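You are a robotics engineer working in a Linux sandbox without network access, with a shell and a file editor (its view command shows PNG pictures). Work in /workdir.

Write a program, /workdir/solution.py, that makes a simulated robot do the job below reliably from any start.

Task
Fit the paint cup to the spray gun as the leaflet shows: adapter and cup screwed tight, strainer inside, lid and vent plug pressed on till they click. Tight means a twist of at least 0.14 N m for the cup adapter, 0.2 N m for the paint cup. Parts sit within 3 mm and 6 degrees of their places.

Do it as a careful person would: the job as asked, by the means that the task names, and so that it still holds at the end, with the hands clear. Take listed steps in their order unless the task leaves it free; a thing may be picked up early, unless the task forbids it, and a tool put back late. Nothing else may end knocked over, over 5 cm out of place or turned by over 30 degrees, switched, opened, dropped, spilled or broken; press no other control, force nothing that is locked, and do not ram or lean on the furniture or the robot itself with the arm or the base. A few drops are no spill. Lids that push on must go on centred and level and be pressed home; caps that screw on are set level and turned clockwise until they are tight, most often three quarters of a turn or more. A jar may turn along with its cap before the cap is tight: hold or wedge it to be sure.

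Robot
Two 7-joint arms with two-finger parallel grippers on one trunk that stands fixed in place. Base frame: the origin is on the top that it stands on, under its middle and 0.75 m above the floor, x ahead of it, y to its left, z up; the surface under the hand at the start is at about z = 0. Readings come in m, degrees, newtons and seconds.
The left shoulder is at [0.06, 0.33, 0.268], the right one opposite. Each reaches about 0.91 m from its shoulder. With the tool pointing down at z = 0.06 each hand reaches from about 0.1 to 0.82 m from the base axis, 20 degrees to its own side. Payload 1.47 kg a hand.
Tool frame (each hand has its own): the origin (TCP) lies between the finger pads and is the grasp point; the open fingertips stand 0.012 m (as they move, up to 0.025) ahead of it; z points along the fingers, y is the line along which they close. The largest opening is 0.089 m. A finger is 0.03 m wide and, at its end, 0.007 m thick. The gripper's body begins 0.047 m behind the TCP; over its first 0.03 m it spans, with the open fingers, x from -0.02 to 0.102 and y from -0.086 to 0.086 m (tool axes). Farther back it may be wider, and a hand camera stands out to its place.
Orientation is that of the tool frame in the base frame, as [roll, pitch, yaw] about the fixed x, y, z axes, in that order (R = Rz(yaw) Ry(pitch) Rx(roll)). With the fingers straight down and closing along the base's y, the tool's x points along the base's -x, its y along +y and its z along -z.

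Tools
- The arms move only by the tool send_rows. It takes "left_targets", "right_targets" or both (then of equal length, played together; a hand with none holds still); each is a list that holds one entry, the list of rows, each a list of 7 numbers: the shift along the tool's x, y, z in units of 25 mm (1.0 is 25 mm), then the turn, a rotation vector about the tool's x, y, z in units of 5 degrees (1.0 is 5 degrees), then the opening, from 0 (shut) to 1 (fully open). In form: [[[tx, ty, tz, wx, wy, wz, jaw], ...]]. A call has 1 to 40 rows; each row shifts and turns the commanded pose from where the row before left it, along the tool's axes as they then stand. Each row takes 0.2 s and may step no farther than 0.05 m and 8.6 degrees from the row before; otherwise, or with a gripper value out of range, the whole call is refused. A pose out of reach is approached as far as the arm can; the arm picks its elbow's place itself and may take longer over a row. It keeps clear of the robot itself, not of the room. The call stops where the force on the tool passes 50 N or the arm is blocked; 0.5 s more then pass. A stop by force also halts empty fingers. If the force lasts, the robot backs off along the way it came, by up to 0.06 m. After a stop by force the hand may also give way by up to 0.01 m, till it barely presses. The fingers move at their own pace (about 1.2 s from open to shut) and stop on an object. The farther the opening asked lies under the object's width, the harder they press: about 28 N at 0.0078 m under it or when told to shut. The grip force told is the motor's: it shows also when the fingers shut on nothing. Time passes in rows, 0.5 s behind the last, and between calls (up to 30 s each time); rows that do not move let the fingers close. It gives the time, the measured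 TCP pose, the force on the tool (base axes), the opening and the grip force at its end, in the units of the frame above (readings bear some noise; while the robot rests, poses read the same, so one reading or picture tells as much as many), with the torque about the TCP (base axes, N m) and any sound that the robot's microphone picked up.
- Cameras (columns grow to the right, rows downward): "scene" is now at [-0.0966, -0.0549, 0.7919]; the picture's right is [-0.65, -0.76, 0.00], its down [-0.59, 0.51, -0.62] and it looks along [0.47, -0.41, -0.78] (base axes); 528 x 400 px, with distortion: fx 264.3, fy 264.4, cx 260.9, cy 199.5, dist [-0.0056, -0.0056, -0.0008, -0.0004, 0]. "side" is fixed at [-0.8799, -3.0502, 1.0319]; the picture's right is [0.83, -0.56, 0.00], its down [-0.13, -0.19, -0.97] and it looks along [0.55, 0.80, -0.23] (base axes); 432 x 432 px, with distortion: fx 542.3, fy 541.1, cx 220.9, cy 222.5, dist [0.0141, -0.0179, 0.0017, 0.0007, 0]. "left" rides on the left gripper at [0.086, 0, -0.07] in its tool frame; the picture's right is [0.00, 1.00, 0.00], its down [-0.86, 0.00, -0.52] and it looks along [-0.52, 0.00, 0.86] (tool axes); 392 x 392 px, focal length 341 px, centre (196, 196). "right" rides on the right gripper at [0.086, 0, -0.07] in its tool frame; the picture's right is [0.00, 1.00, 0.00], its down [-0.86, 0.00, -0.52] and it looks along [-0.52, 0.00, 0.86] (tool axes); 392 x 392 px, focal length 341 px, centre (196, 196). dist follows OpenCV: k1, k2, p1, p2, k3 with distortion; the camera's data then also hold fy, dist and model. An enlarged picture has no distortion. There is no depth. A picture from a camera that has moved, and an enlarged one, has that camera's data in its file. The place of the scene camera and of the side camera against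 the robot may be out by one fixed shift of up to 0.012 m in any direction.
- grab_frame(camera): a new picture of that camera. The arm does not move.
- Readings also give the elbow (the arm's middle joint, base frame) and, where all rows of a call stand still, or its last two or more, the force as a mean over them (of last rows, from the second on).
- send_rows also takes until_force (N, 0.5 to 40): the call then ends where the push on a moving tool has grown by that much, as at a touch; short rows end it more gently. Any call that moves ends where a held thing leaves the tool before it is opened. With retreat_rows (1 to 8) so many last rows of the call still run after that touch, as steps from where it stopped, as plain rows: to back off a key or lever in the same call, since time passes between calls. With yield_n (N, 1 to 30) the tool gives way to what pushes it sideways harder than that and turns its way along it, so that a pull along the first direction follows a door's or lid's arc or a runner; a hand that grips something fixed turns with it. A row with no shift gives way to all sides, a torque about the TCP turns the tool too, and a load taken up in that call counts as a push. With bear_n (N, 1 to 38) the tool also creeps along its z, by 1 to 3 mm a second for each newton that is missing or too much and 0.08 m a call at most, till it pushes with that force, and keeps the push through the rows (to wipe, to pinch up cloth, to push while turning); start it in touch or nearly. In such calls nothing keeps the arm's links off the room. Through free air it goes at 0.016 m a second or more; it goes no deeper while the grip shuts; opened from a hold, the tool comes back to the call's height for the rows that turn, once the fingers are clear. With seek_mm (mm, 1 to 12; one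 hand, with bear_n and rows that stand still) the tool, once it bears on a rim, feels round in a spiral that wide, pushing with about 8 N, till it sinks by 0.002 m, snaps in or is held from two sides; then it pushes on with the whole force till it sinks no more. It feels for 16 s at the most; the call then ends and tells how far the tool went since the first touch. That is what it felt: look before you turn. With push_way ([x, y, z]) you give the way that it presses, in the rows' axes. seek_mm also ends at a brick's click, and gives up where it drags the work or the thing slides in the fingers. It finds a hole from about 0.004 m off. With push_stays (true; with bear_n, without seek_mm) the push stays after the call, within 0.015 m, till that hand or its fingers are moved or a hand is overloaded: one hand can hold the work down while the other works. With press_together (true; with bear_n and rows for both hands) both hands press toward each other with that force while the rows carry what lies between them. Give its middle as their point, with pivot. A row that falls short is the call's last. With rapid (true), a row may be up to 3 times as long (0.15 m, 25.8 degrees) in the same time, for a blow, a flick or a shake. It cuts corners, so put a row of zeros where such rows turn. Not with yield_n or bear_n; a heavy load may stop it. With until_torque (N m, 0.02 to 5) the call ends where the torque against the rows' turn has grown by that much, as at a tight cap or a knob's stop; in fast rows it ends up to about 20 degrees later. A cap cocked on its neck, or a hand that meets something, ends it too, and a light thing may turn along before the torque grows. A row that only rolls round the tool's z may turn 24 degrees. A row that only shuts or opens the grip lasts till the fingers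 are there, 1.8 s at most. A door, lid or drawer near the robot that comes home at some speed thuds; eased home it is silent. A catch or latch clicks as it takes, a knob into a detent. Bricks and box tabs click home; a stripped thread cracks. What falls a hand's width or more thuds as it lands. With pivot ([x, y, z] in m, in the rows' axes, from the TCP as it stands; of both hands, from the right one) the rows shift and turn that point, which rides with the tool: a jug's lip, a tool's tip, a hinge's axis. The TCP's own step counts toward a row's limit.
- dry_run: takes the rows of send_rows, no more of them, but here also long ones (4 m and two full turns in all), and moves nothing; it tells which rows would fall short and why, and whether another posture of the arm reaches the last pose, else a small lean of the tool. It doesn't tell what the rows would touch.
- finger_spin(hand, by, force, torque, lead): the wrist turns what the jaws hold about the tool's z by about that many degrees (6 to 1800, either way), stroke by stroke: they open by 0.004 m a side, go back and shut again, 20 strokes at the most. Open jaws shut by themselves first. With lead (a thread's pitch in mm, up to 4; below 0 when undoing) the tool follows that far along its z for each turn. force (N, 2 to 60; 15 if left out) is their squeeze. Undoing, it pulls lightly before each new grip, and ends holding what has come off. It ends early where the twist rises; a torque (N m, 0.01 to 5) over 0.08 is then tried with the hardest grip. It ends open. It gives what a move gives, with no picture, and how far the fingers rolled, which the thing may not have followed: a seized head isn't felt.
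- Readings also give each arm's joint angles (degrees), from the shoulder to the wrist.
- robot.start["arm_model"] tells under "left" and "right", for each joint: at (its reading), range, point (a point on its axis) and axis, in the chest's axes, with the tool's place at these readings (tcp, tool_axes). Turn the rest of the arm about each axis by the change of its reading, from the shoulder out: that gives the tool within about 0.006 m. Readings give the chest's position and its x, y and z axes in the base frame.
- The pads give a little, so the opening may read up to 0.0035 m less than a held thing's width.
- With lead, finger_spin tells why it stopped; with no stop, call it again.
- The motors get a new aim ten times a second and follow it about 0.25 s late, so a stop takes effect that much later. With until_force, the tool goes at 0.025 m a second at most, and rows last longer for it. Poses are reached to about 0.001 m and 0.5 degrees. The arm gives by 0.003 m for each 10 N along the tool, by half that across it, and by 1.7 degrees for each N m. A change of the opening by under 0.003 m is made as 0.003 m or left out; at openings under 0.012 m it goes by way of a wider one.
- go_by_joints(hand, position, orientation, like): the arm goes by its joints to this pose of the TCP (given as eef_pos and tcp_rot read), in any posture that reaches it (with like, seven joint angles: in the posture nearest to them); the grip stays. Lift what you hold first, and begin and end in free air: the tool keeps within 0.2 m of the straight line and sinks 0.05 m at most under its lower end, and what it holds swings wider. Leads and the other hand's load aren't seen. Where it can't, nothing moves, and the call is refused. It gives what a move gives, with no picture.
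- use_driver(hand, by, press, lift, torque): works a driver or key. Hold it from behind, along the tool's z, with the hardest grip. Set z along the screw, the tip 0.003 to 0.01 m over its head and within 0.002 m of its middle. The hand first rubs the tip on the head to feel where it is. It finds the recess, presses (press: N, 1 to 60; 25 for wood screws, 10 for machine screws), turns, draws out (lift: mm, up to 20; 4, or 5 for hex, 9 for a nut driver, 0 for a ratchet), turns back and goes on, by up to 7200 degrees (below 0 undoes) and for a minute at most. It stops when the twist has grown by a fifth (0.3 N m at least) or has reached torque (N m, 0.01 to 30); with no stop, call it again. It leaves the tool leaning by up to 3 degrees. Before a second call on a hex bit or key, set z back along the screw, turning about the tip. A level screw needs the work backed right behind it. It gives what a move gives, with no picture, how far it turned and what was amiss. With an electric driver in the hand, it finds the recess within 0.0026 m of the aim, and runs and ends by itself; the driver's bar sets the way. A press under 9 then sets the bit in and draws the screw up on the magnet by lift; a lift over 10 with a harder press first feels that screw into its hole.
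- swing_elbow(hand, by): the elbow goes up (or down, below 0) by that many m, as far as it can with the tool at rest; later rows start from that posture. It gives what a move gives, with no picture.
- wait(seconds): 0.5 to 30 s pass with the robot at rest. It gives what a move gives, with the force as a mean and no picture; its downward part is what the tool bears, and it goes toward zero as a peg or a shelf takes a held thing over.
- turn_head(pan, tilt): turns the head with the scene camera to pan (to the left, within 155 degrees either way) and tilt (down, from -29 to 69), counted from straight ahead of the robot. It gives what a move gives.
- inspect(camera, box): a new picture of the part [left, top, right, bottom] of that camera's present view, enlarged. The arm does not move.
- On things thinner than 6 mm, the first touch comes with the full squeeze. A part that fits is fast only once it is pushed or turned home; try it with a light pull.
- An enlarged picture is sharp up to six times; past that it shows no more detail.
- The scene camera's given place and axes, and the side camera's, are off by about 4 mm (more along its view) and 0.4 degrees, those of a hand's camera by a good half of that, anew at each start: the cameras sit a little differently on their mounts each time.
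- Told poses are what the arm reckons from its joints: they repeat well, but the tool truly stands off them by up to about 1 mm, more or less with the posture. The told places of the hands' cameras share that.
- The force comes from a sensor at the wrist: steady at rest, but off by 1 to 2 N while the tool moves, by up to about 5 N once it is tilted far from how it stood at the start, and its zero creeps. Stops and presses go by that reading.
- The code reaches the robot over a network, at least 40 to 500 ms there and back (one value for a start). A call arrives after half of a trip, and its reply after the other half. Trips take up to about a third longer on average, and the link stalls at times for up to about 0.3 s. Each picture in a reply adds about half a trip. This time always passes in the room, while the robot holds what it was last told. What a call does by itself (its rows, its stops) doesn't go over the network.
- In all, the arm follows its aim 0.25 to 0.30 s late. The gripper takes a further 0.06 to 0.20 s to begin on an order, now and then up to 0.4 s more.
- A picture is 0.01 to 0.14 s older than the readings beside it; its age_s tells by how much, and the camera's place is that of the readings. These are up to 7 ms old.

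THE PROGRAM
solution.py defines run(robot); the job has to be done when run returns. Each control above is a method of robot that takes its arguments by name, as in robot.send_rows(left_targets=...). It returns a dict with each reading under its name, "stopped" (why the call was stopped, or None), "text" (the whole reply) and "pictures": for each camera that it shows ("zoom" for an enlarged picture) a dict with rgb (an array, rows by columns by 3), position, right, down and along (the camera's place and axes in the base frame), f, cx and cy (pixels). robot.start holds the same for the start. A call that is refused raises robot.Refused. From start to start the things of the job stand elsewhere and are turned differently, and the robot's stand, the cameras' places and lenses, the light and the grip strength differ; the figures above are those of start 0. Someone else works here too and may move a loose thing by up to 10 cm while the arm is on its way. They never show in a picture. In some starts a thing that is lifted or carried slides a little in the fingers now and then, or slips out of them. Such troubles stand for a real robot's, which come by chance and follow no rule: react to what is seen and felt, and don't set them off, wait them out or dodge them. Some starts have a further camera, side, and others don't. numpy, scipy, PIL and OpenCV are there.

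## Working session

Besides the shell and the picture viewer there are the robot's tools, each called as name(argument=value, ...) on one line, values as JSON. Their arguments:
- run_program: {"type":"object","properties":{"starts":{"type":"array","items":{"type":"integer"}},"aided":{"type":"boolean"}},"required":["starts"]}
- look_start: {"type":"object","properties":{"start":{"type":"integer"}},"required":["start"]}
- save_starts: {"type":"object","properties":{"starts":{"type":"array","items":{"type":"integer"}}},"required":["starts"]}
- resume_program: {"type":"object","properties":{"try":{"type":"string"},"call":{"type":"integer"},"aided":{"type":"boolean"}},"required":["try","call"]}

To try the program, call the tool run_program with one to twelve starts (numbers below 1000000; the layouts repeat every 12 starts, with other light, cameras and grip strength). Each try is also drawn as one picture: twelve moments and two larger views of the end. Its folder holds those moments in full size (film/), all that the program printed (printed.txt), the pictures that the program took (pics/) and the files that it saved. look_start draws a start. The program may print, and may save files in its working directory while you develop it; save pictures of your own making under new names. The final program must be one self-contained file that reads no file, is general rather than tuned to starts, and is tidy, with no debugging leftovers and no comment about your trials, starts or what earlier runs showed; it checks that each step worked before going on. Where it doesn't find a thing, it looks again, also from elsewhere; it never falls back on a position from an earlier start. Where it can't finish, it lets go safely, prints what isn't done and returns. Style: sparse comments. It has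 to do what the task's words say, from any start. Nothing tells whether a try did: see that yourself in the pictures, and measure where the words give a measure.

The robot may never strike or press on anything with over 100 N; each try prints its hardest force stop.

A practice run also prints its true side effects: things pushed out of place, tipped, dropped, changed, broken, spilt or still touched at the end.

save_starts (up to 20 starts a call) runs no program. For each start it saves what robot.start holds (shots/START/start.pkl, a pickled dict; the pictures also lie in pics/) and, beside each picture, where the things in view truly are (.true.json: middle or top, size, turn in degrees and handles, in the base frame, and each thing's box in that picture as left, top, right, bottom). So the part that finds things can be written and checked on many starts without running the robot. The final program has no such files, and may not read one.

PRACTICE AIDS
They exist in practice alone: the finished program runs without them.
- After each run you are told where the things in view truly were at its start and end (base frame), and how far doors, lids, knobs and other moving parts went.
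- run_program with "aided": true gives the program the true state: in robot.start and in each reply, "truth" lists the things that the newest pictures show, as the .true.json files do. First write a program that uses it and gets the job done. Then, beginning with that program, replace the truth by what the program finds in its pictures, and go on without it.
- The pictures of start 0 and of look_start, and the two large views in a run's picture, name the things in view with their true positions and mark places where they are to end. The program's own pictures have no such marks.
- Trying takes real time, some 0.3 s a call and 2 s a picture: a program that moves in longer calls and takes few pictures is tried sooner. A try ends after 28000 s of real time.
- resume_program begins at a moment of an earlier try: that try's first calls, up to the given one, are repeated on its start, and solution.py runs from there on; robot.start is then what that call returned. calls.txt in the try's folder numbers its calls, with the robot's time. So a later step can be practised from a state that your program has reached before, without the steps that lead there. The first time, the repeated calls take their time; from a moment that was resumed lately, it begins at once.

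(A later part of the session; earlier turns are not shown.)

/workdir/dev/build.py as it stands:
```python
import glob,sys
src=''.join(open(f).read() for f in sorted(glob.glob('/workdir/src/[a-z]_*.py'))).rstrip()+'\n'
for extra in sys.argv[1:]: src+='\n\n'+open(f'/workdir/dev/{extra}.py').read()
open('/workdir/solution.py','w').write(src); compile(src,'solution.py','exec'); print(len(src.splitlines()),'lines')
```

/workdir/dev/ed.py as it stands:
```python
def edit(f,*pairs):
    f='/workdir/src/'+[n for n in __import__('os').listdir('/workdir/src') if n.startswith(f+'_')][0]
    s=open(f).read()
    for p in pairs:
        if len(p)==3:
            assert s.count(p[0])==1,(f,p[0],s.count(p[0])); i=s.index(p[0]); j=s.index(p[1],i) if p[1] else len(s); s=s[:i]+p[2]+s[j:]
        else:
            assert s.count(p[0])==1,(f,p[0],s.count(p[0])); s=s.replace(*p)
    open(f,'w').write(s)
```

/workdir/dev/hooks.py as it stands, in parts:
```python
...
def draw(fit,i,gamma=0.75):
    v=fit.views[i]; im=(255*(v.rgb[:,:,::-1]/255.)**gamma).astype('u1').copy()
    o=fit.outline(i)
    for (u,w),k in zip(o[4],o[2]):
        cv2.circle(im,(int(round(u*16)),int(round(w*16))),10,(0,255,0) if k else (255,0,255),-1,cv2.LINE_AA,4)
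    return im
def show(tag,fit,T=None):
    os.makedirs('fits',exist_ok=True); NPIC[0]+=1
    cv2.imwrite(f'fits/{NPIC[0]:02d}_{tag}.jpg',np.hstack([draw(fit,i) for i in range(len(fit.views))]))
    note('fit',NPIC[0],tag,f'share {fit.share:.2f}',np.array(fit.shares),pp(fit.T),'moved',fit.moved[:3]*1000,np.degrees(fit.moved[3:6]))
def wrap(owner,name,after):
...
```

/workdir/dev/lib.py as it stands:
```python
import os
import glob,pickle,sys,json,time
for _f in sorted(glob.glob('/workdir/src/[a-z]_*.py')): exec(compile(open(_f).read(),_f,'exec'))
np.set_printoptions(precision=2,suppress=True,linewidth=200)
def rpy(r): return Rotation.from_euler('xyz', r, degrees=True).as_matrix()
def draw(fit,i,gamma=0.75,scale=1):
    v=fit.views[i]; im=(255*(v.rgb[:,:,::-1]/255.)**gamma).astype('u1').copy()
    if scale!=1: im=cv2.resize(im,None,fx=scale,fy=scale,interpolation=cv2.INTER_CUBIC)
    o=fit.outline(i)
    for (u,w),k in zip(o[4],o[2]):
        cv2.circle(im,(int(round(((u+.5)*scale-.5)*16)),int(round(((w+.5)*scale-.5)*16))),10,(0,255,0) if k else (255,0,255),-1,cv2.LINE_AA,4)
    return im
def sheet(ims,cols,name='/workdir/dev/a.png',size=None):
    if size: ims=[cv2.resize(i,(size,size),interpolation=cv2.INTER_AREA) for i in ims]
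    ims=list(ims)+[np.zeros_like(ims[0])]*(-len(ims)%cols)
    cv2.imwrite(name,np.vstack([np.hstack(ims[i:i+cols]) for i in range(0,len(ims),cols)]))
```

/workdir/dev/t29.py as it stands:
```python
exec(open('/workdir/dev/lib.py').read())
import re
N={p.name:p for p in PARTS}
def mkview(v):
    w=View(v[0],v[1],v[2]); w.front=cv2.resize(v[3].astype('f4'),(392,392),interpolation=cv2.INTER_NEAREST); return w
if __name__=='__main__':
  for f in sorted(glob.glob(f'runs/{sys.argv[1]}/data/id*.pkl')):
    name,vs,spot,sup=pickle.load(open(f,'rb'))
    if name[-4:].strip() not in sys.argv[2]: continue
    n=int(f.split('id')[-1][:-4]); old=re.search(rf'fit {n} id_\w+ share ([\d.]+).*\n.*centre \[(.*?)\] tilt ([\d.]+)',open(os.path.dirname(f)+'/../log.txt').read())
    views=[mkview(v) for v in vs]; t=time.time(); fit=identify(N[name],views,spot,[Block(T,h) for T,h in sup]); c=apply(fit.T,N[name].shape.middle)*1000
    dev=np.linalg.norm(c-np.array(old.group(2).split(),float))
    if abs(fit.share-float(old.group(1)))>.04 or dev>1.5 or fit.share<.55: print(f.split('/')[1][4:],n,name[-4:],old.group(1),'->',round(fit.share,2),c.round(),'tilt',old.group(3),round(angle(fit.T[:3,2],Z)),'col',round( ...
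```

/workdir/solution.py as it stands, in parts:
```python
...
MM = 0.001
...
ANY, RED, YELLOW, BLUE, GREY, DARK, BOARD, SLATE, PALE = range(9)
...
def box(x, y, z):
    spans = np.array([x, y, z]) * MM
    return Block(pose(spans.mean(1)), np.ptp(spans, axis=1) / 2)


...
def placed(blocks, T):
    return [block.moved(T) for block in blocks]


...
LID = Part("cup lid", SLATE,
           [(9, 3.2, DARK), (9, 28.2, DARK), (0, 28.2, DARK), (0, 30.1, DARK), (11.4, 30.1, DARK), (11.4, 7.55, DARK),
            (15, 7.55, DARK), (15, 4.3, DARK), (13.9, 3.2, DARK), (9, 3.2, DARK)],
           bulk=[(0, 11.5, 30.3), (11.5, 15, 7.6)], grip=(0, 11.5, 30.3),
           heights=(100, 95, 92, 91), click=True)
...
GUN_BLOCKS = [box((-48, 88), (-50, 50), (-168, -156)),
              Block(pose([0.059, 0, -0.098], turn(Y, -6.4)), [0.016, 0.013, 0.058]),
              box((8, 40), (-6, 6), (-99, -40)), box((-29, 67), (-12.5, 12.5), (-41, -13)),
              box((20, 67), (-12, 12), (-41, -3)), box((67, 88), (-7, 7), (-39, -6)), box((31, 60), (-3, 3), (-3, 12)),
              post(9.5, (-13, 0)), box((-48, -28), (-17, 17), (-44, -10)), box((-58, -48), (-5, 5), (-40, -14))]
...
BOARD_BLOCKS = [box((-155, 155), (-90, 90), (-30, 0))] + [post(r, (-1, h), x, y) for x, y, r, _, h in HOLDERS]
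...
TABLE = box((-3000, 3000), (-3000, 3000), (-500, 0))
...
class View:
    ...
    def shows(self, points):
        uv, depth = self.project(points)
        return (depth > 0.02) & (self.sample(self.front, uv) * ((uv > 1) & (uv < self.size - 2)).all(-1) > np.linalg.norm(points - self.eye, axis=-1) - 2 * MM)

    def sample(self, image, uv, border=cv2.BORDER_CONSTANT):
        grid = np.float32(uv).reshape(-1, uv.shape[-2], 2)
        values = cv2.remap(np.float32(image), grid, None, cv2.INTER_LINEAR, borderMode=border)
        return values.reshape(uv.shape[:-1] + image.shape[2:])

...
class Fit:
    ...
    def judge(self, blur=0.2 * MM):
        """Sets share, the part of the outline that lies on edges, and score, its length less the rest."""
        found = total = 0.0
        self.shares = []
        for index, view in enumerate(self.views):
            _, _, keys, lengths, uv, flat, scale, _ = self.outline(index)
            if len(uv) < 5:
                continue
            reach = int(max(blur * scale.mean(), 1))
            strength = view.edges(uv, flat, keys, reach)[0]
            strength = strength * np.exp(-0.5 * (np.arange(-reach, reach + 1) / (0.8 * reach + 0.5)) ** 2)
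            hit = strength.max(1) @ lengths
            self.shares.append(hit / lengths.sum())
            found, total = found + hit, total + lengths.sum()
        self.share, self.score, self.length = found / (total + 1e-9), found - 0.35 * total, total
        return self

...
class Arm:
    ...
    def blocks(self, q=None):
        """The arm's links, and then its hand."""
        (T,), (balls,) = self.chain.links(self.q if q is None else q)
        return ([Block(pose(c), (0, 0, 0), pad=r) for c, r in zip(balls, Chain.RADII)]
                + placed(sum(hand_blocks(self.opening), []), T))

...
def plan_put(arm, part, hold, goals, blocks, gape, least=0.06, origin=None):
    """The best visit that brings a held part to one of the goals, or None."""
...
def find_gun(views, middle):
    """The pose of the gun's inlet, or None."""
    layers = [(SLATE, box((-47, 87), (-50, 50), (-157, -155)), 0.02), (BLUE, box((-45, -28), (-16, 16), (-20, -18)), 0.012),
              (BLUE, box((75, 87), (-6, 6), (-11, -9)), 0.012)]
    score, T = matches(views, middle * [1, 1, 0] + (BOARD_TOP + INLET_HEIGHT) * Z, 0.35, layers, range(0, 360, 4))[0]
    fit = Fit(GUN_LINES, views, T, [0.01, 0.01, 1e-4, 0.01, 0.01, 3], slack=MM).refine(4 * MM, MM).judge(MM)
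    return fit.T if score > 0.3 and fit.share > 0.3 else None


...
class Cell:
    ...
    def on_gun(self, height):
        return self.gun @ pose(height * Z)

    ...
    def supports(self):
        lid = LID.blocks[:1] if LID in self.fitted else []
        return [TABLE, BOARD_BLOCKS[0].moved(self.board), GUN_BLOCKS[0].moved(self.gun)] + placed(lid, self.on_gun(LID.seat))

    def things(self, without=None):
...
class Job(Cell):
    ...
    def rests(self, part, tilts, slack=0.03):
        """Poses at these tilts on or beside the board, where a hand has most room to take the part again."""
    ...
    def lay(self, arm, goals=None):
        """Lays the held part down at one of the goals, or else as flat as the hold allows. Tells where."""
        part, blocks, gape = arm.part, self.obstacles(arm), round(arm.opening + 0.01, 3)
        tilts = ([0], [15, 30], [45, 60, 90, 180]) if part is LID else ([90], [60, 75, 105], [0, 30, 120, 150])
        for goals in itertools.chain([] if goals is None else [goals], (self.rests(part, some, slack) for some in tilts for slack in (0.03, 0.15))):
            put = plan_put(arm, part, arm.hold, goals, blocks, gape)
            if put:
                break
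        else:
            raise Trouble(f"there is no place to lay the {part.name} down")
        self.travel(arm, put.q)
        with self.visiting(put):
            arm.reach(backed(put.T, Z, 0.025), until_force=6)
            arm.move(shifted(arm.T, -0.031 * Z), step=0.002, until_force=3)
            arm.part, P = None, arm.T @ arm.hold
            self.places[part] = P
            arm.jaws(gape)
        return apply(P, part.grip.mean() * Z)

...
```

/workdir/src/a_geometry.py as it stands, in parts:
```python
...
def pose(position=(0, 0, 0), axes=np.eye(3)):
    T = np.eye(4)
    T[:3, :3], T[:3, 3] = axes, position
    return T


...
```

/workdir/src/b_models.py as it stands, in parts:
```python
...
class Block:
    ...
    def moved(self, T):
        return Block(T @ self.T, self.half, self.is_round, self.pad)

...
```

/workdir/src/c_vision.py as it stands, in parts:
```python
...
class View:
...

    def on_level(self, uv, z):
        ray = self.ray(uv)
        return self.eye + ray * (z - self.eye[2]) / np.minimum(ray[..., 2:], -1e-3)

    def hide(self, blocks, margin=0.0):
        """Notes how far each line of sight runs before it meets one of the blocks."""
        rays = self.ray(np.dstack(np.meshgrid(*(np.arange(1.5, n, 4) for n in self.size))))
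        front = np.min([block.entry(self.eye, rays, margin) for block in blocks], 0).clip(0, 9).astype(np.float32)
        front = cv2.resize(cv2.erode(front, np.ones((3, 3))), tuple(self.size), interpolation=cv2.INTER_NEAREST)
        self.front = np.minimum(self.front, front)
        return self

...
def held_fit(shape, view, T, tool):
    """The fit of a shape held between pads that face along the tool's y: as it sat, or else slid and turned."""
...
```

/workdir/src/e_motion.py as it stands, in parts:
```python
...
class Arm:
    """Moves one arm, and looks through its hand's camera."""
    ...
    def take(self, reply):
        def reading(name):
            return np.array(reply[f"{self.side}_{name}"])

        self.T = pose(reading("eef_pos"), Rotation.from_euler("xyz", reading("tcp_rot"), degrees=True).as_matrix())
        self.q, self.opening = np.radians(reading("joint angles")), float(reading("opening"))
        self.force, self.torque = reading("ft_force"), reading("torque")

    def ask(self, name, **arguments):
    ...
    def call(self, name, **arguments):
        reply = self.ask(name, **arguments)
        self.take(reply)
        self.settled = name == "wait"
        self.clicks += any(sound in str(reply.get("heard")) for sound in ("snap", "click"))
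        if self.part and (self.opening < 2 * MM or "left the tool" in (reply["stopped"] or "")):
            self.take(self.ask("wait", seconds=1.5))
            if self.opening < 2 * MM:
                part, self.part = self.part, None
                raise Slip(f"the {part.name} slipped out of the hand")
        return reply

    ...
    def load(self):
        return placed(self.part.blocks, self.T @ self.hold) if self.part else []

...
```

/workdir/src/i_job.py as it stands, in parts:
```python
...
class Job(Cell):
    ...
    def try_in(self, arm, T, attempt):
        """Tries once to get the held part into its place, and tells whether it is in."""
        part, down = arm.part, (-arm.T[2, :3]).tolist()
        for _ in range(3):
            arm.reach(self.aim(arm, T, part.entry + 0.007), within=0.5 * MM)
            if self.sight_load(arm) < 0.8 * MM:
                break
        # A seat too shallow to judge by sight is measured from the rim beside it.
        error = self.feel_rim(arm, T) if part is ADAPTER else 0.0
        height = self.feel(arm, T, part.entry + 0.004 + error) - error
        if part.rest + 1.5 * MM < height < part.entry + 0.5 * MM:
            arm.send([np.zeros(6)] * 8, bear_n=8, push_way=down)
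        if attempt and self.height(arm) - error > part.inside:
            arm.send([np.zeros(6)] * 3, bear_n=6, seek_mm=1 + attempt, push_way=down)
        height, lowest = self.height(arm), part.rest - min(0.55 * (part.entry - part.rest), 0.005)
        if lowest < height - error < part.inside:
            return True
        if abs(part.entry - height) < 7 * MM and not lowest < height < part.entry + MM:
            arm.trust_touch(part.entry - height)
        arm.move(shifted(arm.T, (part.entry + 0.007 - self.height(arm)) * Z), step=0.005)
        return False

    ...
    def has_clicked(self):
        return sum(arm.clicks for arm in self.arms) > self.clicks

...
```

```bash
cd /workdir; J=/tmp/bash_jobs.1000/8e8ec5bebd4e; cat $J/stdout $J/stderr; cat $J/rc; grep -n "fall together" src/c_vision.py; ps aux | grep t36 | head
```

```text
cup adapter 146 share [0.61 0.7 ] | still: lat [0.2 0.4 0.9] ax [0.2 0.6 2.4] tilt [0.2 0.5 1.7] slid0.04 | slid: lat [0.3 0.8 1.4] ax [0.5 1.7 2.6] tilt [0.2 0.8 2.8]
     [('29f12', [0.2, 1.4, 0.5]), ('13f10', [0.2, 1.3, 0.2]), ('32f19', [0.4, 1.3, 0.2]), ('30f12', [0.2, 1.3, 0.3])]
paint strainer 105 share [0.3  0.85] | still: lat [0.2 0.5 2.5] ax [0.3 0.6 7.6] tilt [ 0.3  0.8 12. ] slid0.02 | slid: lat [0.4 0.9 1.8] ax [0.6 1.5 5.2] tilt [0.3 1.2 5.3]
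     [('27f40', [2.5, 1.5, 0.8]), ('27f41', [1.4, 1.8, 1.6]), ('27f43', [1.0, 1.8, 1.2]), ('15f17', [0.5, 0.6, 1.8])]
paint cup 106 share [0.55 0.79] | still: lat [0.2 0.7 1.5] ax [0.3 0.9 1.5] tilt [0.1 0.4 0.8] slid0.17 | slid: lat [0.3 1.  2.4] ax [0.4 1.  1.7] tilt [0.1 0.2 1.6]
     [('29f39', [0.1, 2.4, 0.2]), ('18f25', [0.4, 1.6, 1.0]), ('27f53', [1.5, 1.5, 1.5]), ('13f23', [1.2, 1.2, 1.2])]
cup lid 102 share [0.57 0.84] | still: lat [0.1 0.5 2.6] ax [0.2 0.6 5. ] tilt [ 0.3  0.8 11.1] slid0.05 | slid: lat [0.2 0.7 2.4] ax [0.3 0.8 6.2] tilt [0.2 1.  5.7]
     [('22f07', [2.6, 2.4, 1.6]), ('22f03', [2.4, 1.9, 2.1]), ('22f08', [2.0, 2.1, 0.8]), ('22f06', [1.0, 0.4, 1.8])]
vent plug 112 share [0.65 0.84] | still: lat [0.2 0.9 1.7] ax [0.2 1.8 2.6] tilt [0.2 0.5 5.6] slid0.18 | slid: lat [0.5 1.  1.7] ax [0.6 1.9 3.3] tilt [0.1 0.6 5.6]
     [('18f03', [1.7, 0.8, 1.7]), ('18f09', [0.8, 1.7, 0.9]), ('19f45', [1.0, 1.6, 1.0]), ('20f55', [0.3, 1.4, 0.6])]

real	9m55.201s
user	19m12.928s
sys	0m1.545s
cup adapter 146 share [0.6 0.7] | still: lat [0.2 0.4 0.8] ax [0.2 0.5 2.2] tilt [0.2 0.5 1.7] slid0.03 | slid: lat [0.3 0.8 1.4] ax [0.6 1.7 2.6] tilt [0.2 0.9 2.8]
     [('29f12', [0.2, 1.4, 0.5]), ('13f10', [0.2, 1.3, 0.2]), ('32f19', [0.4, 1.3, 0.2]), ('30f12', [0.2, 1.3, 0.3])]
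paint strainer 105 share [0.36 0.86] | still: lat [0.2 0.5 2.6] ax [0.3 0.6 9. ] tilt [ 0.3  0.8 11.9] slid0.02 | slid: lat [0.4 0.9 2.5] ax [0.6 1.5 8.8] tilt [ 0.3  1.5 12.3]
     [('27f40', [2.6, 2.5, 0.8]), ('15f17', [0.5, 0.6, 1.8]), ('17f16', [0.6, 0.7, 1.6]), ('27f41', [1.4, 1.2, 1.1])]
paint cup 106 share [0.55 0.79] | still: lat [0.2 0.7 1.5] ax [0.3 0.9 1.5] tilt [0.1 0.4 0.8] slid0.17 | slid: lat [0.3 1.  2.4] ax [0.4 1.  1.7] tilt [0.1 0.2 1.6]
     [('29f39', [0.1, 2.4, 0.2]), ('18f25', [0.4, 1.6, 1.0]), ('27f53', [1.5, 1.5, 1.5]), ('13f23', [1.2, 1.2, 1.2])]
cup lid 102 share [0.55 0.84] | still: lat [0.1 0.5 2.6] ax [0.2 0.6 1. ] tilt [0.3 0.8 1.2] slid0.03 | slid: lat [0.2 0.7 2.4] ax [0.3 0.8 1.8] tilt [0.2 0.8 3.6]
     [('22f07', [2.6, 2.4, 1.6]), ('22f08', [0.1, 2.1, 2.2]), ('22f03', [0.5, 1.9, 2.1]), ('22f06', [1.0, 0.4, 1.8])]
vent plug 112 share [0.66 0.84] | still: lat [0.2 0.9 1.7] ax [0.2 1.8 2.6] tilt [0.2 0.5 5.6] slid0.17 | slid: lat [0.5 1.  1.7] ax [0.6 1.9 3.3] tilt [0.1 0.6 5.6]
     [('18f03', [1.7, 0.8, 1.7]), ('18f09', [1.5, 1.7, 1.5]), ('18f07', [0.9, 0.9, 1.7]), ('19f45', [1.0, 1.6, 1.0])]

real	10m40.885s
user	20m44.506s
sys	0m2.366s
0
153:            # Lines that fall together in the picture count as one.
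agent    11332  0.0  0.0   4320  2636 ?        S    01:43   0:00 grep t36
```

```bash
cd /workdir && export OMP_NUM_THREADS=1; cat > dev/t57.py <<'E'
exec(open('/workdir/dev/t29.py').read().split("if __name__")[0])
ims=[]
for a in sys.argv[1:]:
    run,ns=a.split(':')
    for n in ns.split(','):
        d=pickle.load(open(f'runs/{run}/data/f{n}.pkl','rb')); v=mkview(d['views'][0]); t=time.time()
        fit=held_fit(N[d['name']].shape,v,d['T'],pose((0,0,0),d['axes'])); ims.append(draw(fit,0))
        print(run,n,f'{fit.share:.2f}',fit.moved[:3]*1000,np.degrees(fit.moved[3:6]),fit.prior[2]<1e5,f'{time.time()-t:.1f}s')
sheet(ims,4,size=330)
E
python dev/t57.py 036_start46:55,56,59,60,61,63,64,69 033_start27:39,40,41,43
```

```text
036_start46 55 0.79 [-0.01  0.   -0.08] [ 0.01  0.08 -0.07] False 0.7s
036_start46 56 0.71 [ 0.04 -0.    8.1 ] [-0.03 -1.76 -0.  ] True 0.7s
036_start46 59 0.82 [ 0.93 -0.17  5.75] [-0.08 -2.22 -0.  ] True 0.7s
036_start46 60 0.84 [ 2.06  0.03 11.86] [ 0.04  3.77 -0.  ] True 0.7s
036_start46 61 0.83 [ 1.57 -0.11 13.53] [ 0.22  4.43 -0.02] True 0.7s
036_start46 63 0.75 [-0.17 -0.07 -0.  ] [ 0.    0.09 -0.08] False 0.7s
036_start46 64 0.78 [ 0.72 -0.05 11.07] [ 0.13  1.63 -0.  ] True 0.7s
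036_start46 69 0.88 [ 0.99 -0.22  8.29] [-0.03 -1.67 -0.  ] True 0.7s
033_start27 39 0.21 [-2.4  -0.23 14.34] [-0.03 -6.32 -0.  ] True 0.8s
033_start27 40 0.83 [0.02 0.05 0.02] [-0.21 -0.22  0.1 ] False 0.7s
033_start27 41 0.69 [-0.06 -0.12  0.  ] [ 0.05 -0.07 -0.02] False 0.7s
033_start27 43 0.71 [ 0.   -0.05 -0.  ] [ 0.02 -0.02 -0.01] False 0.7s
```

View /workdir/dev/a.png

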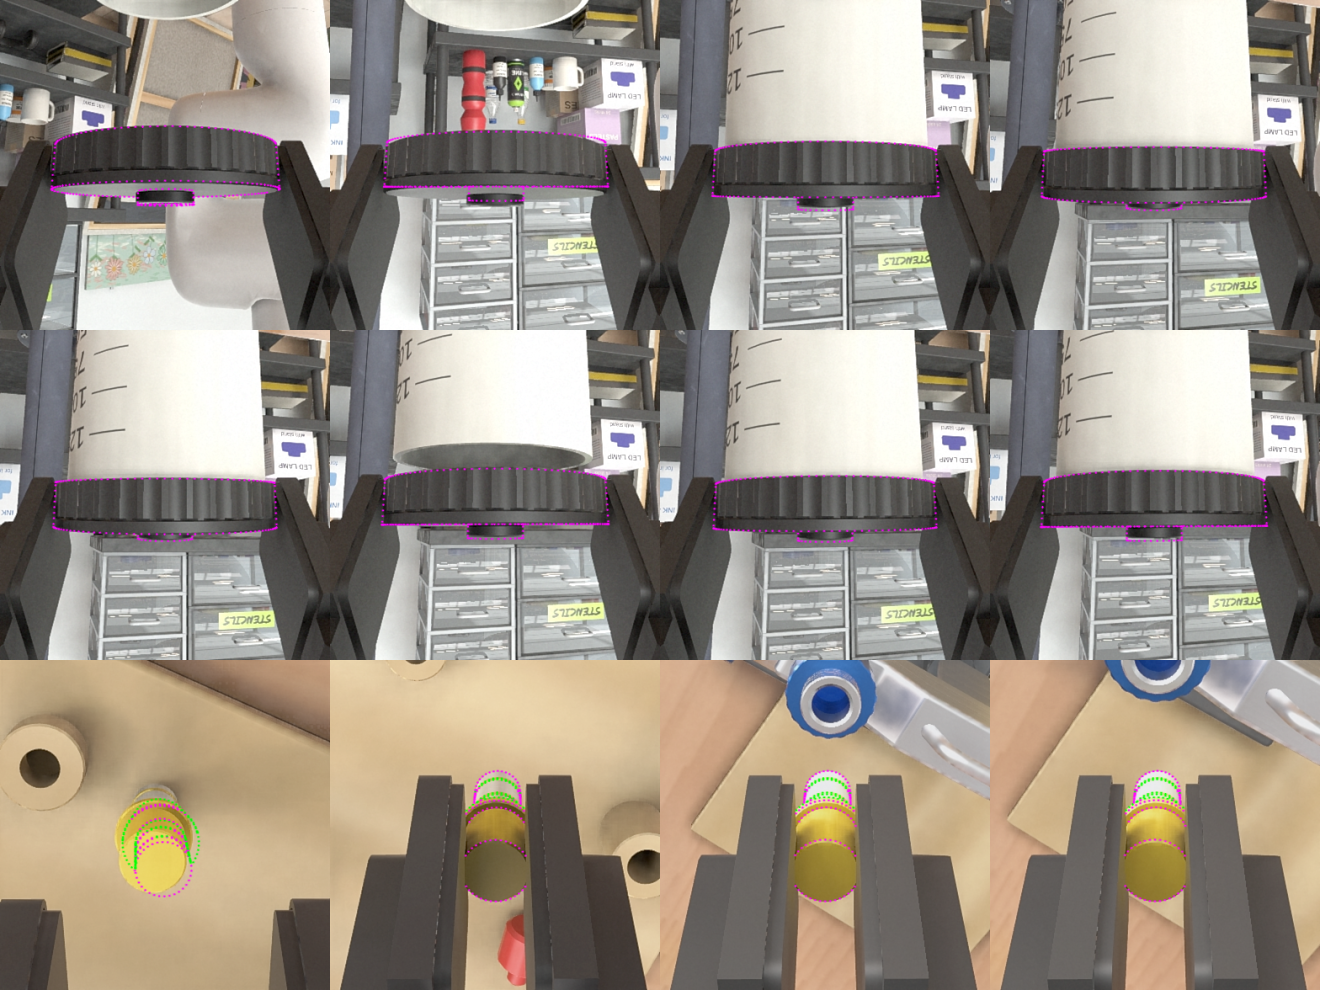

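```bash
cd /workdir && grep -h "heard" runs/*/log.txt | sed 's/.*\] //; s/^[a-z_]* heard//' | sort | uniq -c; python - <<'E'
exec(open('dev/ed.py').read())
edit('e',("""        self.clicks += any(sound in str(reply.get("heard")) for sound in ("snap", "click"))
""","""        heard = str(reply.get("heard"))
        self.clicks += heard.count("snap") + heard.count("click") - heard.count("pop")
"""))
edit('i',("        if lowest < height - error < part.inside:\n","        if lowest < height - error < part.inside or part.click and self.has_clicked():\n"))
E
awk 'length>120{print FILENAME": "FNR": "length}' src/*.py
```

```text
      1    text: time: 512.3 | heard: snap
      1  pop
     87  snap
      1  snap, snap
     10  thud
      1 ['stopped', 'text', 'time', 'chest position', 'chest axes', 'head pan, tilt', 'heard', 'truth', 'pictures']
      1 | heard: snap | stopped in row 3 (left hand): it sank and bears again, or is held from two sides; the commanded pose is now the measured one
src/c_vision.py: 56: 159
src/g_find.py: 54: 124
src/h_cell.py: 40: 125
src/i_job.py: 152: 148
```

```bash
cd /workdir && python - <<'E'
exec(open('dev/ed.py').read())
edit('c',("""        return (depth > 0.02) & (self.sample(self.front, uv) * ((uv > 1) & (uv < self.size - 2)).all(-1) > np.linalg.norm(points - self.eye, axis=-1) - 2 * MM)
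""","""        framed = (depth > 0.02) & ((uv > 1) & (uv < self.size - 2)).all(-1)
        return framed & (self.sample(self.front, uv) > np.linalg.norm(points - self.eye, axis=-1) - 2 * MM)
"""),
("        self.shares = []\n",""),("            hit = strength.max(1) @ lengths\n            self.shares.append(hit / lengths.sum())\n            found, total = found + hit, total + lengths.sum()\n","            found, total = found + strength.max(1) @ lengths, total + lengths.sum()\n"))
edit('g',("""    layers = [(SLATE, box((-47, 87), (-50, 50), (-157, -155)), 0.02), (BLUE, box((-45, -28), (-16, 16), (-20, -18)), 0.012),
              (BLUE""","""    layers = [(SLATE, box((-47, 87), (-50, 50), (-157, -155)), 0.02),
              (BLUE, box((-45, -28), (-16, 16), (-20, -18)), 0.012),
              (BLUE"""))
edit('h',("""        lid = LID.blocks[:1] if LID in self.fitted else []
        return [TABLE, BOARD_BLOCKS[0].moved(self.board), GUN_BLOCKS[0].moved(self.gun)] + placed(lid, self.on_gun(LID.seat))
""","""        lid = placed(LID.blocks[:1], self.on_gun(LID.seat)) if LID in self.fitted else []
        return [TABLE, BOARD_BLOCKS[0].moved(self.board), GUN_BLOCKS[0].moved(self.gun)] + lid
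"""))
edit('i',("""        for goals in itertools.chain([] if goals is None else [goals], (self.rests(part, some, slack) for some in tilts for slack in (0.03, 0.15))):
            put = plan_put(arm, part, arm.hold, goals, blocks, gape)
""","""        others = (self.rests(part, some, slack) for some in tilts for slack in (0.03, 0.15))
        for poses in itertools.chain([] if goals is None else [goals], others):
            put = plan_put(arm, part, arm.hold, poses, blocks, gape)
"""))
s=open('dev/hooks.py').read().replace("np.array(fit.shares),",""); open('dev/hooks.py','w').write(s)
E
python dev/build.py; python - <<'E'
import ast,re,collections
s=open('/workdir/solution.py').read(); t=ast.parse(s)
loads=collections.Counter()
for n in ast.walk(t):
    if isinstance(n,ast.Name) and isinstance(n.ctx,ast.Load): loads[n.id]+=1
    if isinstance(n,ast.Attribute) and isinstance(n.ctx,ast.Load): loads[n.attr]+=1
for n in ast.walk(t):
    if isinstance(n,(ast.FunctionDef,ast.ClassDef)) and not loads[n.name] and n.name!='__init__': print('unused def',n.name)
    if isinstance(n,ast.Attribute) and isinstance(n.ctx,ast.Store) and not loads[n.attr]: print('unused attr',n.attr,n.lineno)
    if isinstance(n,ast.FunctionDef):
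        L={m.id for m in ast.walk(n) if isinstance(m,ast.Name) and isinstance(m.ctx,ast.Load)}
        for m in ast.walk(n):
            if isinstance(m,ast.Name) and isinstance(m.ctx,ast.Store) and m.id not in L and m.id!='_': print('unused local',n.name,m.id,m.lineno)
        for a in n.args.args:
            if a.arg not in L and a.arg!='self': print('unused arg',n.name,a.arg)
for n in t.body:
    if isinstance(n,ast.Assign):
        for m in ast.walk(n):
            if isinstance(m,ast.Name) and isinstance(m.ctx,ast.Store) and not loads[m.id]: print('unused global',m.id)
print([i+1 for i,l in enumerate(s.split('\n')) if len(l)>120], re.findall(r'\n\n\n\n+',s))
E
```

```text
2024 lines
unused def on_level
unused attr torque 791
unused global _
unused global _
[] []
```

```bash
cd /workdir && grep -n "\.force\|on_level" src/*.py; python - <<'E'
exec(open('dev/ed.py').read())
edit('c',("    def on_level(self, uv, z):","    def hide(",""))
edit('e',("""        self.force, self.torque = reading("ft_force"), reading("torque")\n""",""))
open('dev/hooks.py','a').write('''_take=Arm.take
def _t(s,r): _take(s,r); s.force=np.array(r[s.side+'_ft_force']); s.torque=np.array(r[s.side+'_torque'])
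Arm.take=_t
''')
E
python dev/build.py hooks
```

```text
src/c_vision.py:42:    def on_level(self, uv, z):
src/e_motion.py:20:        self.force, self.torque = reading("ft_force"), reading("torque")
2141 lines
```

run_program(starts=[48,49,50,51,52,53,54,55,56,57,58,59])

```text
start 48: the program ran to its end; ended at 732 s after 441 calls; force stops 0; side effects: none; picture: runs/037_start48/film.png
truly, at the start (base frame, m): spray gun middle [0.27, -0.294, 0.098], turned -93.0 degrees; paint strainer middle [0.34, -0.196, 0.017], turned -16.0 degrees; cup adapter middle [0.192, -0.206, 0.021], turned 1.0 degrees; paint cup middle [0.289, -0.428, 0.05], turned -93.0 degrees; cup lid middle [0.211, -0.429, 0.016], turned 168.0 degrees; vent plug middle [0.176, -0.248, 0.02], turned -93.0 degrees; webcam middle [0.351, 0.108, 0.044], turned 90.0 degrees; desk calendar middle [0.565, 0.095, 0.064], turned 94.0 degrees; purple tape roll middle [0.511, -0.432, 0.023], turned 90.0 degrees; spray gun leaflet middle [0.648, -0.25, 0.133], turned -90.0 degrees; spray gun board middle [0.239, -0.302, 0.015], turned -93.0 degrees; portable hard drive middle [0.29, 0.24, 0.011], turned 98.0 degrees; computer monitor power button middle [0.491, 0.303, 0.084], slid to -0.0 (shut 0.0, open 0.004); computer mouse middle [0.465, 0.27, 0.019], turned 170.0 degrees
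truly, at the end (base frame, m): spray gun middle [0.27, -0.293, 0.098], turned -94.0 degrees; paint strainer middle [0.271, -0.279, 0.199], turned -43.0 degrees; cup adapter middle [0.271, -0.278, 0.185], turned 88.0 degrees; paint cup middle [0.271, -0.278, 0.234], turned 126.0 degrees; cup lid middle [0.271, -0.278, 0.275], turned 108.0 degrees; vent plug middle [0.271, -0.278, 0.285], turned -106.0 degrees
truly, parts that move: computer monitor power button slides from 0 (shut) to 4 (open) mm: -0 at the start, -0 to -0 on the way, -0 at the end
The adapter, strainer, cup, lid and vent plug are fitted.

start 49: the program ran to its end; ended at 1260 s after 589 calls; force stops 0; side effects: none; picture: runs/037_start49/film.png
truly, at the start (base frame, m): spray gun middle [0.299, -0.278, 0.098], turned -93.0 degrees; cup adapter middle [0.262, -0.102, 0.013], turned 51.0 degrees; paint cup middle [0.318, -0.413, 0.05], turned -93.0 degrees; cup lid middle [0.188, -0.433, 0.013], turned 64.0 degrees; webcam middle [0.351, 0.108, 0.044], turned 90.0 degrees; desk calendar middle [0.565, 0.095, 0.064], turned 94.0 degrees; purple tape roll middle [0.511, -0.432, 0.023], turned 90.0 degrees; spray gun leaflet middle [0.649, -0.262, 0.133], turned -90.0 degrees; spray gun board middle [0.269, -0.287, 0.015], turned -93.0 degrees; portable hard drive middle [0.29, 0.24, 0.011], turned 98.0 degrees
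truly, at the end (base frame, m): spray gun middle [0.3, -0.278, 0.098], turned -93.0 degrees; paint strainer middle [0.301, -0.263, 0.199], turned 164.0 degrees; cup adapter middle [0.301, -0.263, 0.185], turned -17.0 degrees; paint cup middle [0.301, -0.263, 0.234], turned 152.0 degrees; cup lid middle [0.301, -0.263, 0.275], turned 103.0 degrees; vent plug middle [0.301, -0.263, 0.285], turned -63.0 degrees
truly, parts that move: computer monitor power button slides from 0 (shut) to 4 (open) mm: -0 at the start, -0 to -0 on the way, -0 at the end
Looking again: the vent plug is not where it was.
The adapter, strainer, cup, lid and vent plug are fitted.

start 50: the program ran to its end; ended at 909 s after 469 calls; force stops 0; side effects: none; picture: runs/037_start50/film.png
truly, at the start (base frame, m): spray gun middle [0.308, -0.3, 0.098], turned -89.0 degrees; cup adapter middle [0.285, -0.195, 0.021], turned 10.0 degrees; paint cup middle [0.336, -0.432, 0.05], turned -89.0 degrees; webcam middle [0.351, 0.108, 0.044], turned 90.0 degrees; purple tape roll middle [0.511, -0.432, 0.023], turned 90.0 degrees; desk calendar middle [0.565, 0.095, 0.064], turned 94.0 degrees; spray gun board middle [0.278, -0.31, 0.015], turned -89.0 degrees; spray gun leaflet middle [0.648, -0.25, 0.133], turned -90.0 degrees
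truly, at the end (base frame, m): spray gun middle [0.308, -0.299, 0.098], turned -89.0 degrees; cup adapter middle [0.308, -0.284, 0.185], turned 103.0 degrees; paint cup middle [0.308, -0.284, 0.234], turned -68.0 degrees; cup lid middle [0.308, -0.284, 0.275], turned 85.0 degrees; vent plug middle [0.308, -0.284, 0.285], turned 102.0 degrees
truly, parts that move: computer monitor power button slides from 0 (shut) to 4 (open) mm: -0 at the start, -0 to -0 on the way, -0 at the end
The adapter, strainer, cup, lid and vent plug are fitted.

start 51: the program ran to its end; ended at 806 s after 425 calls; force stops 0; side effects: none; picture: runs/037_start51/film.png
truly, at the start (base frame, m): spray gun middle [0.349, -0.299, 0.098], turned -177.0 degrees; cup adapter middle [0.345, -0.211, 0.021], turned -64.0 degrees; paint cup middle [0.325, -0.419, 0.05], turned -94.0 degrees; cup lid middle [0.18, -0.379, 0.015], turned -32.0 degrees; vent plug middle [0.293, -0.179, 0.016], turned 96.0 degrees; webcam middle [0.351, 0.108, 0.044], turned 90.0 degrees; desk calendar middle [0.565, 0.095, 0.064], turned 94.0 degrees; spray gun leaflet middle [0.648, -0.25, 0.133], turned -90.0 degrees; spray gun board middle [0.279, -0.293, 0.015], turned -94.0 degrees; portable hard drive middle [0.29, 0.24, 0.011], turned 98.0 degrees; computer monitor power button middle [0.491, 0.303, 0.084], slid to -0.0 (shut 0.0, open 0.004); computer mouse middle [0.465, 0.27, 0.019], turned 170.0 degrees
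truly, at the end (base frame, m): spray gun middle [0.35, -0.298, 0.098], turned -176.0 degrees; cup adapter middle [0.365, -0.297, 0.185], turned 78.0 degrees; paint cup middle [0.365, -0.297, 0.234], turned 134.0 degrees; cup lid middle [0.365, -0.297, 0.275], turned -72.0 degrees; vent plug middle [0.365, -0.297, 0.285], turned 89.0 degrees
truly, parts that move: computer monitor power button slides from 0 (shut) to 4 (open) mm: -0 at the start, -0 to -0 on the way, -0 at the end
The adapter, strainer, cup, lid and vent plug are fitted.

start 52: the program ran to its end; ended at 1379 s after 715 calls; force stops 0; side effects: none; picture: runs/037_start52/film.png
truly, at the start (base frame, m): spray gun middle [0.331, -0.289, 0.098], turned -98.0 degrees; paint strainer middle [0.223, -0.234, 0.025], turned 41.0 degrees; cup adapter middle [0.283, -0.171, 0.021], turned 147.0 degrees; paint cup middle [0.283, -0.433, 0.036], turned -92.0 degrees; cup lid middle [0.181, -0.376, 0.016], turned -34.0 degrees; vent plug middle [0.196, -0.312, 0.016], turned -48.0 degrees; spray gun leaflet middle [0.648, -0.25, 0.133], turned -90.0 degrees; desk calendar middle [0.565, 0.095, 0.064], turned 94.0 degrees; webcam middle [0.351, 0.108, 0.044], turned 90.0 degrees; spray gun board middle [0.266, -0.302, 0.015], turned -90.0 degrees; purple tape roll middle [0.511, -0.432, 0.023], turned 90.0 degrees; computer monitor power button middle [0.491, 0.303, 0.084], slid to -0.0 (shut 0.0, open 0.004)
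truly, at the end (base frame, m): spray gun middle [0.329, -0.288, 0.098], turned -102.0 degrees; paint strainer middle [0.332, -0.273, 0.199], turned 20.0 degrees; cup adapter middle [0.332, -0.273, 0.185], turned 72.0 degrees; paint cup middle [0.332, -0.273, 0.234], turned -104.0 degrees; cup lid middle [0.332, -0.273, 0.275], turned 156.0 degrees; vent plug middle [0.332, -0.273, 0.285], turned 65.0 degrees
truly, parts that move: computer monitor power button slides from 0 (shut) to 4 (open) mm: -0 at the start, -0 to -0 on the way, -0 at the end
Looking again: the cup adapter is not where it was.
Looking again: the paint strainer slipped out of the hand.
Looking again: the paint cup is not where it was.
The adapter, strainer, cup, lid and vent plug are fitted.

start 53: the program ran to its end; ended at 782 s after 477 calls; force stops 0; side effects: none; picture: runs/037_start53/film.png
truly, at the start (base frame, m): spray gun middle [0.331, -0.27, 0.098], turned 106.0 degrees; cup adapter middle [0.242, -0.086, 0.012], turned 109.0 degrees; paint cup middle [0.303, -0.577, 0.028], turned 92.0 degrees; cup lid middle [0.163, -0.426, 0.013], turned 19.0 degrees; desk calendar middle [0.565, 0.095, 0.064], turned 94.0 degrees; webcam middle [0.351, 0.108, 0.044], turned 90.0 degrees; spray gun leaflet middle [0.648, -0.25, 0.133], turned -90.0 degrees; computer mouse middle [0.465, 0.27, 0.019], turned 170.0 degrees
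truly, at the end (base frame, m): spray gun middle [0.331, -0.27, 0.098], turned 106.0 degrees; cup adapter middle [0.335, -0.284, 0.185], turned 44.0 degrees; paint cup middle [0.335, -0.284, 0.234], turned 122.0 degrees; cup lid middle [0.335, -0.284, 0.275], turned 80.0 degrees; vent plug middle [0.335, -0.284, 0.285], turned 95.0 degrees
The adapter, strainer, cup, lid and vent plug are fitted.

start 54: the program ran to its end; ended at 719 s after 414 calls; force stops 0; side effects: none; picture: runs/037_start54/film.png
truly, at the start (base frame, m): spray gun middle [0.326, -0.292, 0.098], turned 150.0 degrees; paint strainer middle [0.249, -0.163, 0.025], turned -134.0 degrees; cup adapter middle [0.3, -0.183, 0.027], turned -86.0 degrees; paint cup middle [0.34, -0.574, 0.028], turned 95.0 degrees; cup lid middle [0.183, -0.409, 0.016], turned -149.0 degrees; vent plug middle [0.194, -0.268, 0.02], turned -86.0 degrees; webcam middle [0.351, 0.108, 0.044], turned 90.0 degrees; desk calendar middle [0.565, 0.095, 0.064], turned 94.0 degrees; spray gun leaflet middle [0.648, -0.25, 0.133], turned -90.0 degrees; spray gun board middle [0.263, -0.313, 0.015], turned -86.0 degrees
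truly, at the end (base frame, m): spray gun middle [0.327, -0.291, 0.098], turned 149.0 degrees; cup adapter middle [0.339, -0.299, 0.185], turned -173.0 degrees; paint cup middle [0.339, -0.299, 0.234], turned -84.0 degrees; cup lid middle [0.339, -0.299, 0.275], turned 146.0 degrees; vent plug middle [0.339, -0.299, 0.285], turned 125.0 degrees
The adapter, strainer, cup, lid and vent plug are fitted.

start 55: the program ran to its end; ended at 1004 s after 511 calls; force stops 0; side effects: none; picture: runs/037_start55/film.png
truly, at the start (base frame, m): spray gun middle [0.312, -0.261, 0.098], turned 52.0 degrees; paint strainer middle [0.178, -0.188, 0.025], turned -24.0 degrees; cup adapter middle [0.188, -0.27, 0.021], turned -6.0 degrees; paint cup middle [0.328, -0.397, 0.05], turned -81.0 degrees; cup lid middle [0.21, -0.416, 0.016], turned 91.0 degrees; vent plug middle [0.213, -0.098, 0.007], turned -63.0 degrees; desk calendar middle [0.565, 0.095, 0.064], turned 94.0 degrees; webcam middle [0.351, 0.108, 0.044], turned 90.0 degrees; purple tape roll middle [0.511, -0.432, 0.023], turned 90.0 degrees; spray gun leaflet middle [0.648, -0.25, 0.133], turned -90.0 degrees; computer monitor power button middle [0.491, 0.303, 0.084], slid to -0.0 (shut 0.0, open 0.004); computer mouse middle [0.465, 0.27, 0.019], turned 170.0 degrees; spray gun board middle [0.253, -0.285, 0.015], turned -81.0 degrees
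truly, at the end (base frame, m): spray gun middle [0.312, -0.261, 0.098], turned 51.0 degrees; paint strainer middle [0.303, -0.272, 0.199], turned -9.0 degrees; cup adapter middle [0.303, -0.272, 0.185], turned -176.0 degrees; paint cup middle [0.303, -0.272, 0.234], turned 154.0 degrees; cup lid middle [0.303, -0.272, 0.275], turned -48.0 degrees; vent plug middle [0.303, -0.272, 0.285], turned -34.0 degrees
truly, parts that move: computer monitor power button slides from 0 (shut) to 4 (open) mm: -0 at the start, -0 to -0 on the way, -0 at the end
The adapter, strainer, cup, lid and vent plug are fitted.

start 56: the program ran to its end; ended at 842 s after 523 calls; force stops 0; side effects: none; picture: runs/037_start56/film.png
truly, at the start (base frame, m): spray gun middle [0.2, -0.011, 0.098], turned -92.0 degrees; paint strainer middle [0.18, 0.097, 0.025], turned -1.0 degrees; cup adapter middle [0.296, 0.126, 0.013], turned -11.0 degrees; paint cup middle [0.184, -0.246, 0.028], turned -94.0 degrees; cup lid middle [0.114, -0.17, 0.016], turned 93.0 degrees; vent plug middle [0.124, -0.032, 0.016], turned -118.0 degrees; spray gun leaflet middle [0.598, 0.0, 0.133], turned -90.0 degrees; webcam middle [0.301, 0.358, 0.044], turned 90.0 degrees; purple tape roll middle [0.461, -0.182, 0.023], turned 90.0 degrees; desk calendar middle [0.515, 0.345, 0.064], turned 94.0 degrees; spray gun board middle [0.17, -0.02, 0.015], turned -92.0 degrees
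truly, at the end (base frame, m): spray gun middle [0.201, -0.01, 0.098], turned -94.0 degrees; paint strainer middle [0.201, 0.005, 0.199], turned 7.0 degrees; cup adapter middle [0.202, 0.005, 0.185], turned -105.0 degrees; paint cup middle [0.202, 0.005, 0.234], turned -75.0 degrees; cup lid middle [0.202, 0.005, 0.275], turned -47.0 degrees; vent plug middle [0.202, 0.005, 0.285], turned -49.0 degrees
truly, parts that move: computer monitor power button slides from 0 (shut) to 4 (open) mm: -0 at the start, -0 to -0 on the way, -0 at the end
The adapter, strainer, cup, lid and vent plug are fitted.

start 57: the program ran to its end; ended at 1094 s after 560 calls; force stops 0; side effects: none; picture: runs/037_start57/film.png
truly, at the start (base frame, m): spray gun middle [0.275, -0.286, 0.098], turned -97.0 degrees; cup adapter middle [0.188, -0.302, 0.021], turned -103.0 degrees; paint cup middle [0.285, -0.421, 0.05], turned -97.0 degrees; vent plug middle [0.202, -0.211, 0.016], turned 41.0 degrees; desk calendar middle [0.565, 0.095, 0.064], turned 94.0 degrees; webcam middle [0.351, 0.108, 0.044], turned 90.0 degrees; spray gun leaflet middle [0.648, -0.25, 0.133], turned -90.0 degrees; computer monitor power button middle [0.491, 0.303, 0.084], slid to -0.0 (shut 0.0, open 0.004); computer mouse middle [0.465, 0.27, 0.019], turned 170.0 degrees
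truly, at the end (base frame, m): spray gun middle [0.276, -0.285, 0.098], turned -97.0 degrees; paint strainer middle [0.277, -0.27, 0.199], turned 51.0 degrees; cup adapter middle [0.277, -0.27, 0.185], turned 49.0 degrees; paint cup middle [0.277, -0.27, 0.234], turned -173.0 degrees; cup lid middle [0.277, -0.27, 0.275], turned -100.0 degrees; vent plug middle [0.277, -0.27, 0.285], turned 86.0 degrees
truly, parts that move: computer monitor power button slides from 0 (shut) to 4 (open) mm: -0 at the start, -0 to -0 on the way, -0 at the end
The adapter, strainer, cup, lid and vent plug are fitted.

start 58: the program ran to its end; ended at 1396 s after 767 calls; force stops 0; side effects: none; picture: runs/037_start58/film.png
truly, at the start (base frame, m): spray gun middle [0.18, -0.06, 0.098], turned -90.0 degrees; paint strainer middle [0.082, 0.106, 0.006], turned -12.0 degrees; cup adapter middle [0.037, -0.139, 0.017], turned -164.0 degrees; paint cup middle [0.225, -0.307, 0.028], turned -96.0 degrees; cup lid middle [0.087, -0.23, 0.014], turned 149.0 degrees; vent plug middle [0.101, -0.032, 0.016], turned -78.0 degrees; spray gun leaflet middle [0.548, -0.05, 0.133], turned -90.0 degrees; purple tape roll middle [0.411, -0.232, 0.023], turned 90.0 degrees; spray gun board middle [0.15, -0.07, 0.015], turned -90.0 degrees
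truly, at the end (base frame, m): spray gun middle [0.181, -0.06, 0.098], turned -91.0 degrees; cup adapter middle [0.181, -0.045, 0.185], turned -58.0 degrees; paint cup middle [0.181, -0.045, 0.234], turned 72.0 degrees; cup lid middle [0.181, -0.045, 0.275], turned 35.0 degrees; vent plug middle [0.181, -0.045, 0.285], turned 161.0 degrees
truly, parts that move: computer monitor power button slides from 0 (shut) to 4 (open) mm: -0 at the start, -0 to -0 on the way, -0 at the end
Looking again: no free way for the arm.
Looking again: the cup adapter cannot be brought to its place as it was held.
Looking again: the cup adapter is not where it was.
The adapter, strainer, cup, lid and vent plug are fitted.

start 59: the program ran to its end; ended at 1033 s after 617 calls; force stops 0; side effects: none; picture: runs/037_start59/film.png
truly, at the start (base frame, m): spray gun middle [0.291, -0.228, 0.098], turned -147.0 degrees; cup adapter middle [0.163, -0.174, 0.021], turned 113.0 degrees; paint cup middle [0.367, -0.497, 0.028], turned -69.0 degrees; cup lid middle [0.212, -0.411, 0.016], turned -96.0 degrees; webcam middle [0.351, 0.108, 0.044], turned 90.0 degrees; desk calendar middle [0.565, 0.095, 0.064], turned 94.0 degrees
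truly, at the end (base frame, m): spray gun middle [0.291, -0.228, 0.098], turned -148.0 degrees; paint strainer middle [0.305, -0.22, 0.199], turned -142.0 degrees; cup adapter middle [0.304, -0.219, 0.185], turned 68.0 degrees; paint cup middle [0.304, -0.219, 0.234], turned 122.0 degrees; cup lid middle [0.304, -0.219, 0.275], turned 114.0 degrees; vent plug middle [0.304, -0.219, 0.285], turned -64.0 degrees
Looking again: the paint cup slipped out of the hand.
The adapter, strainer, cup, lid and vent plug are fitted.
```

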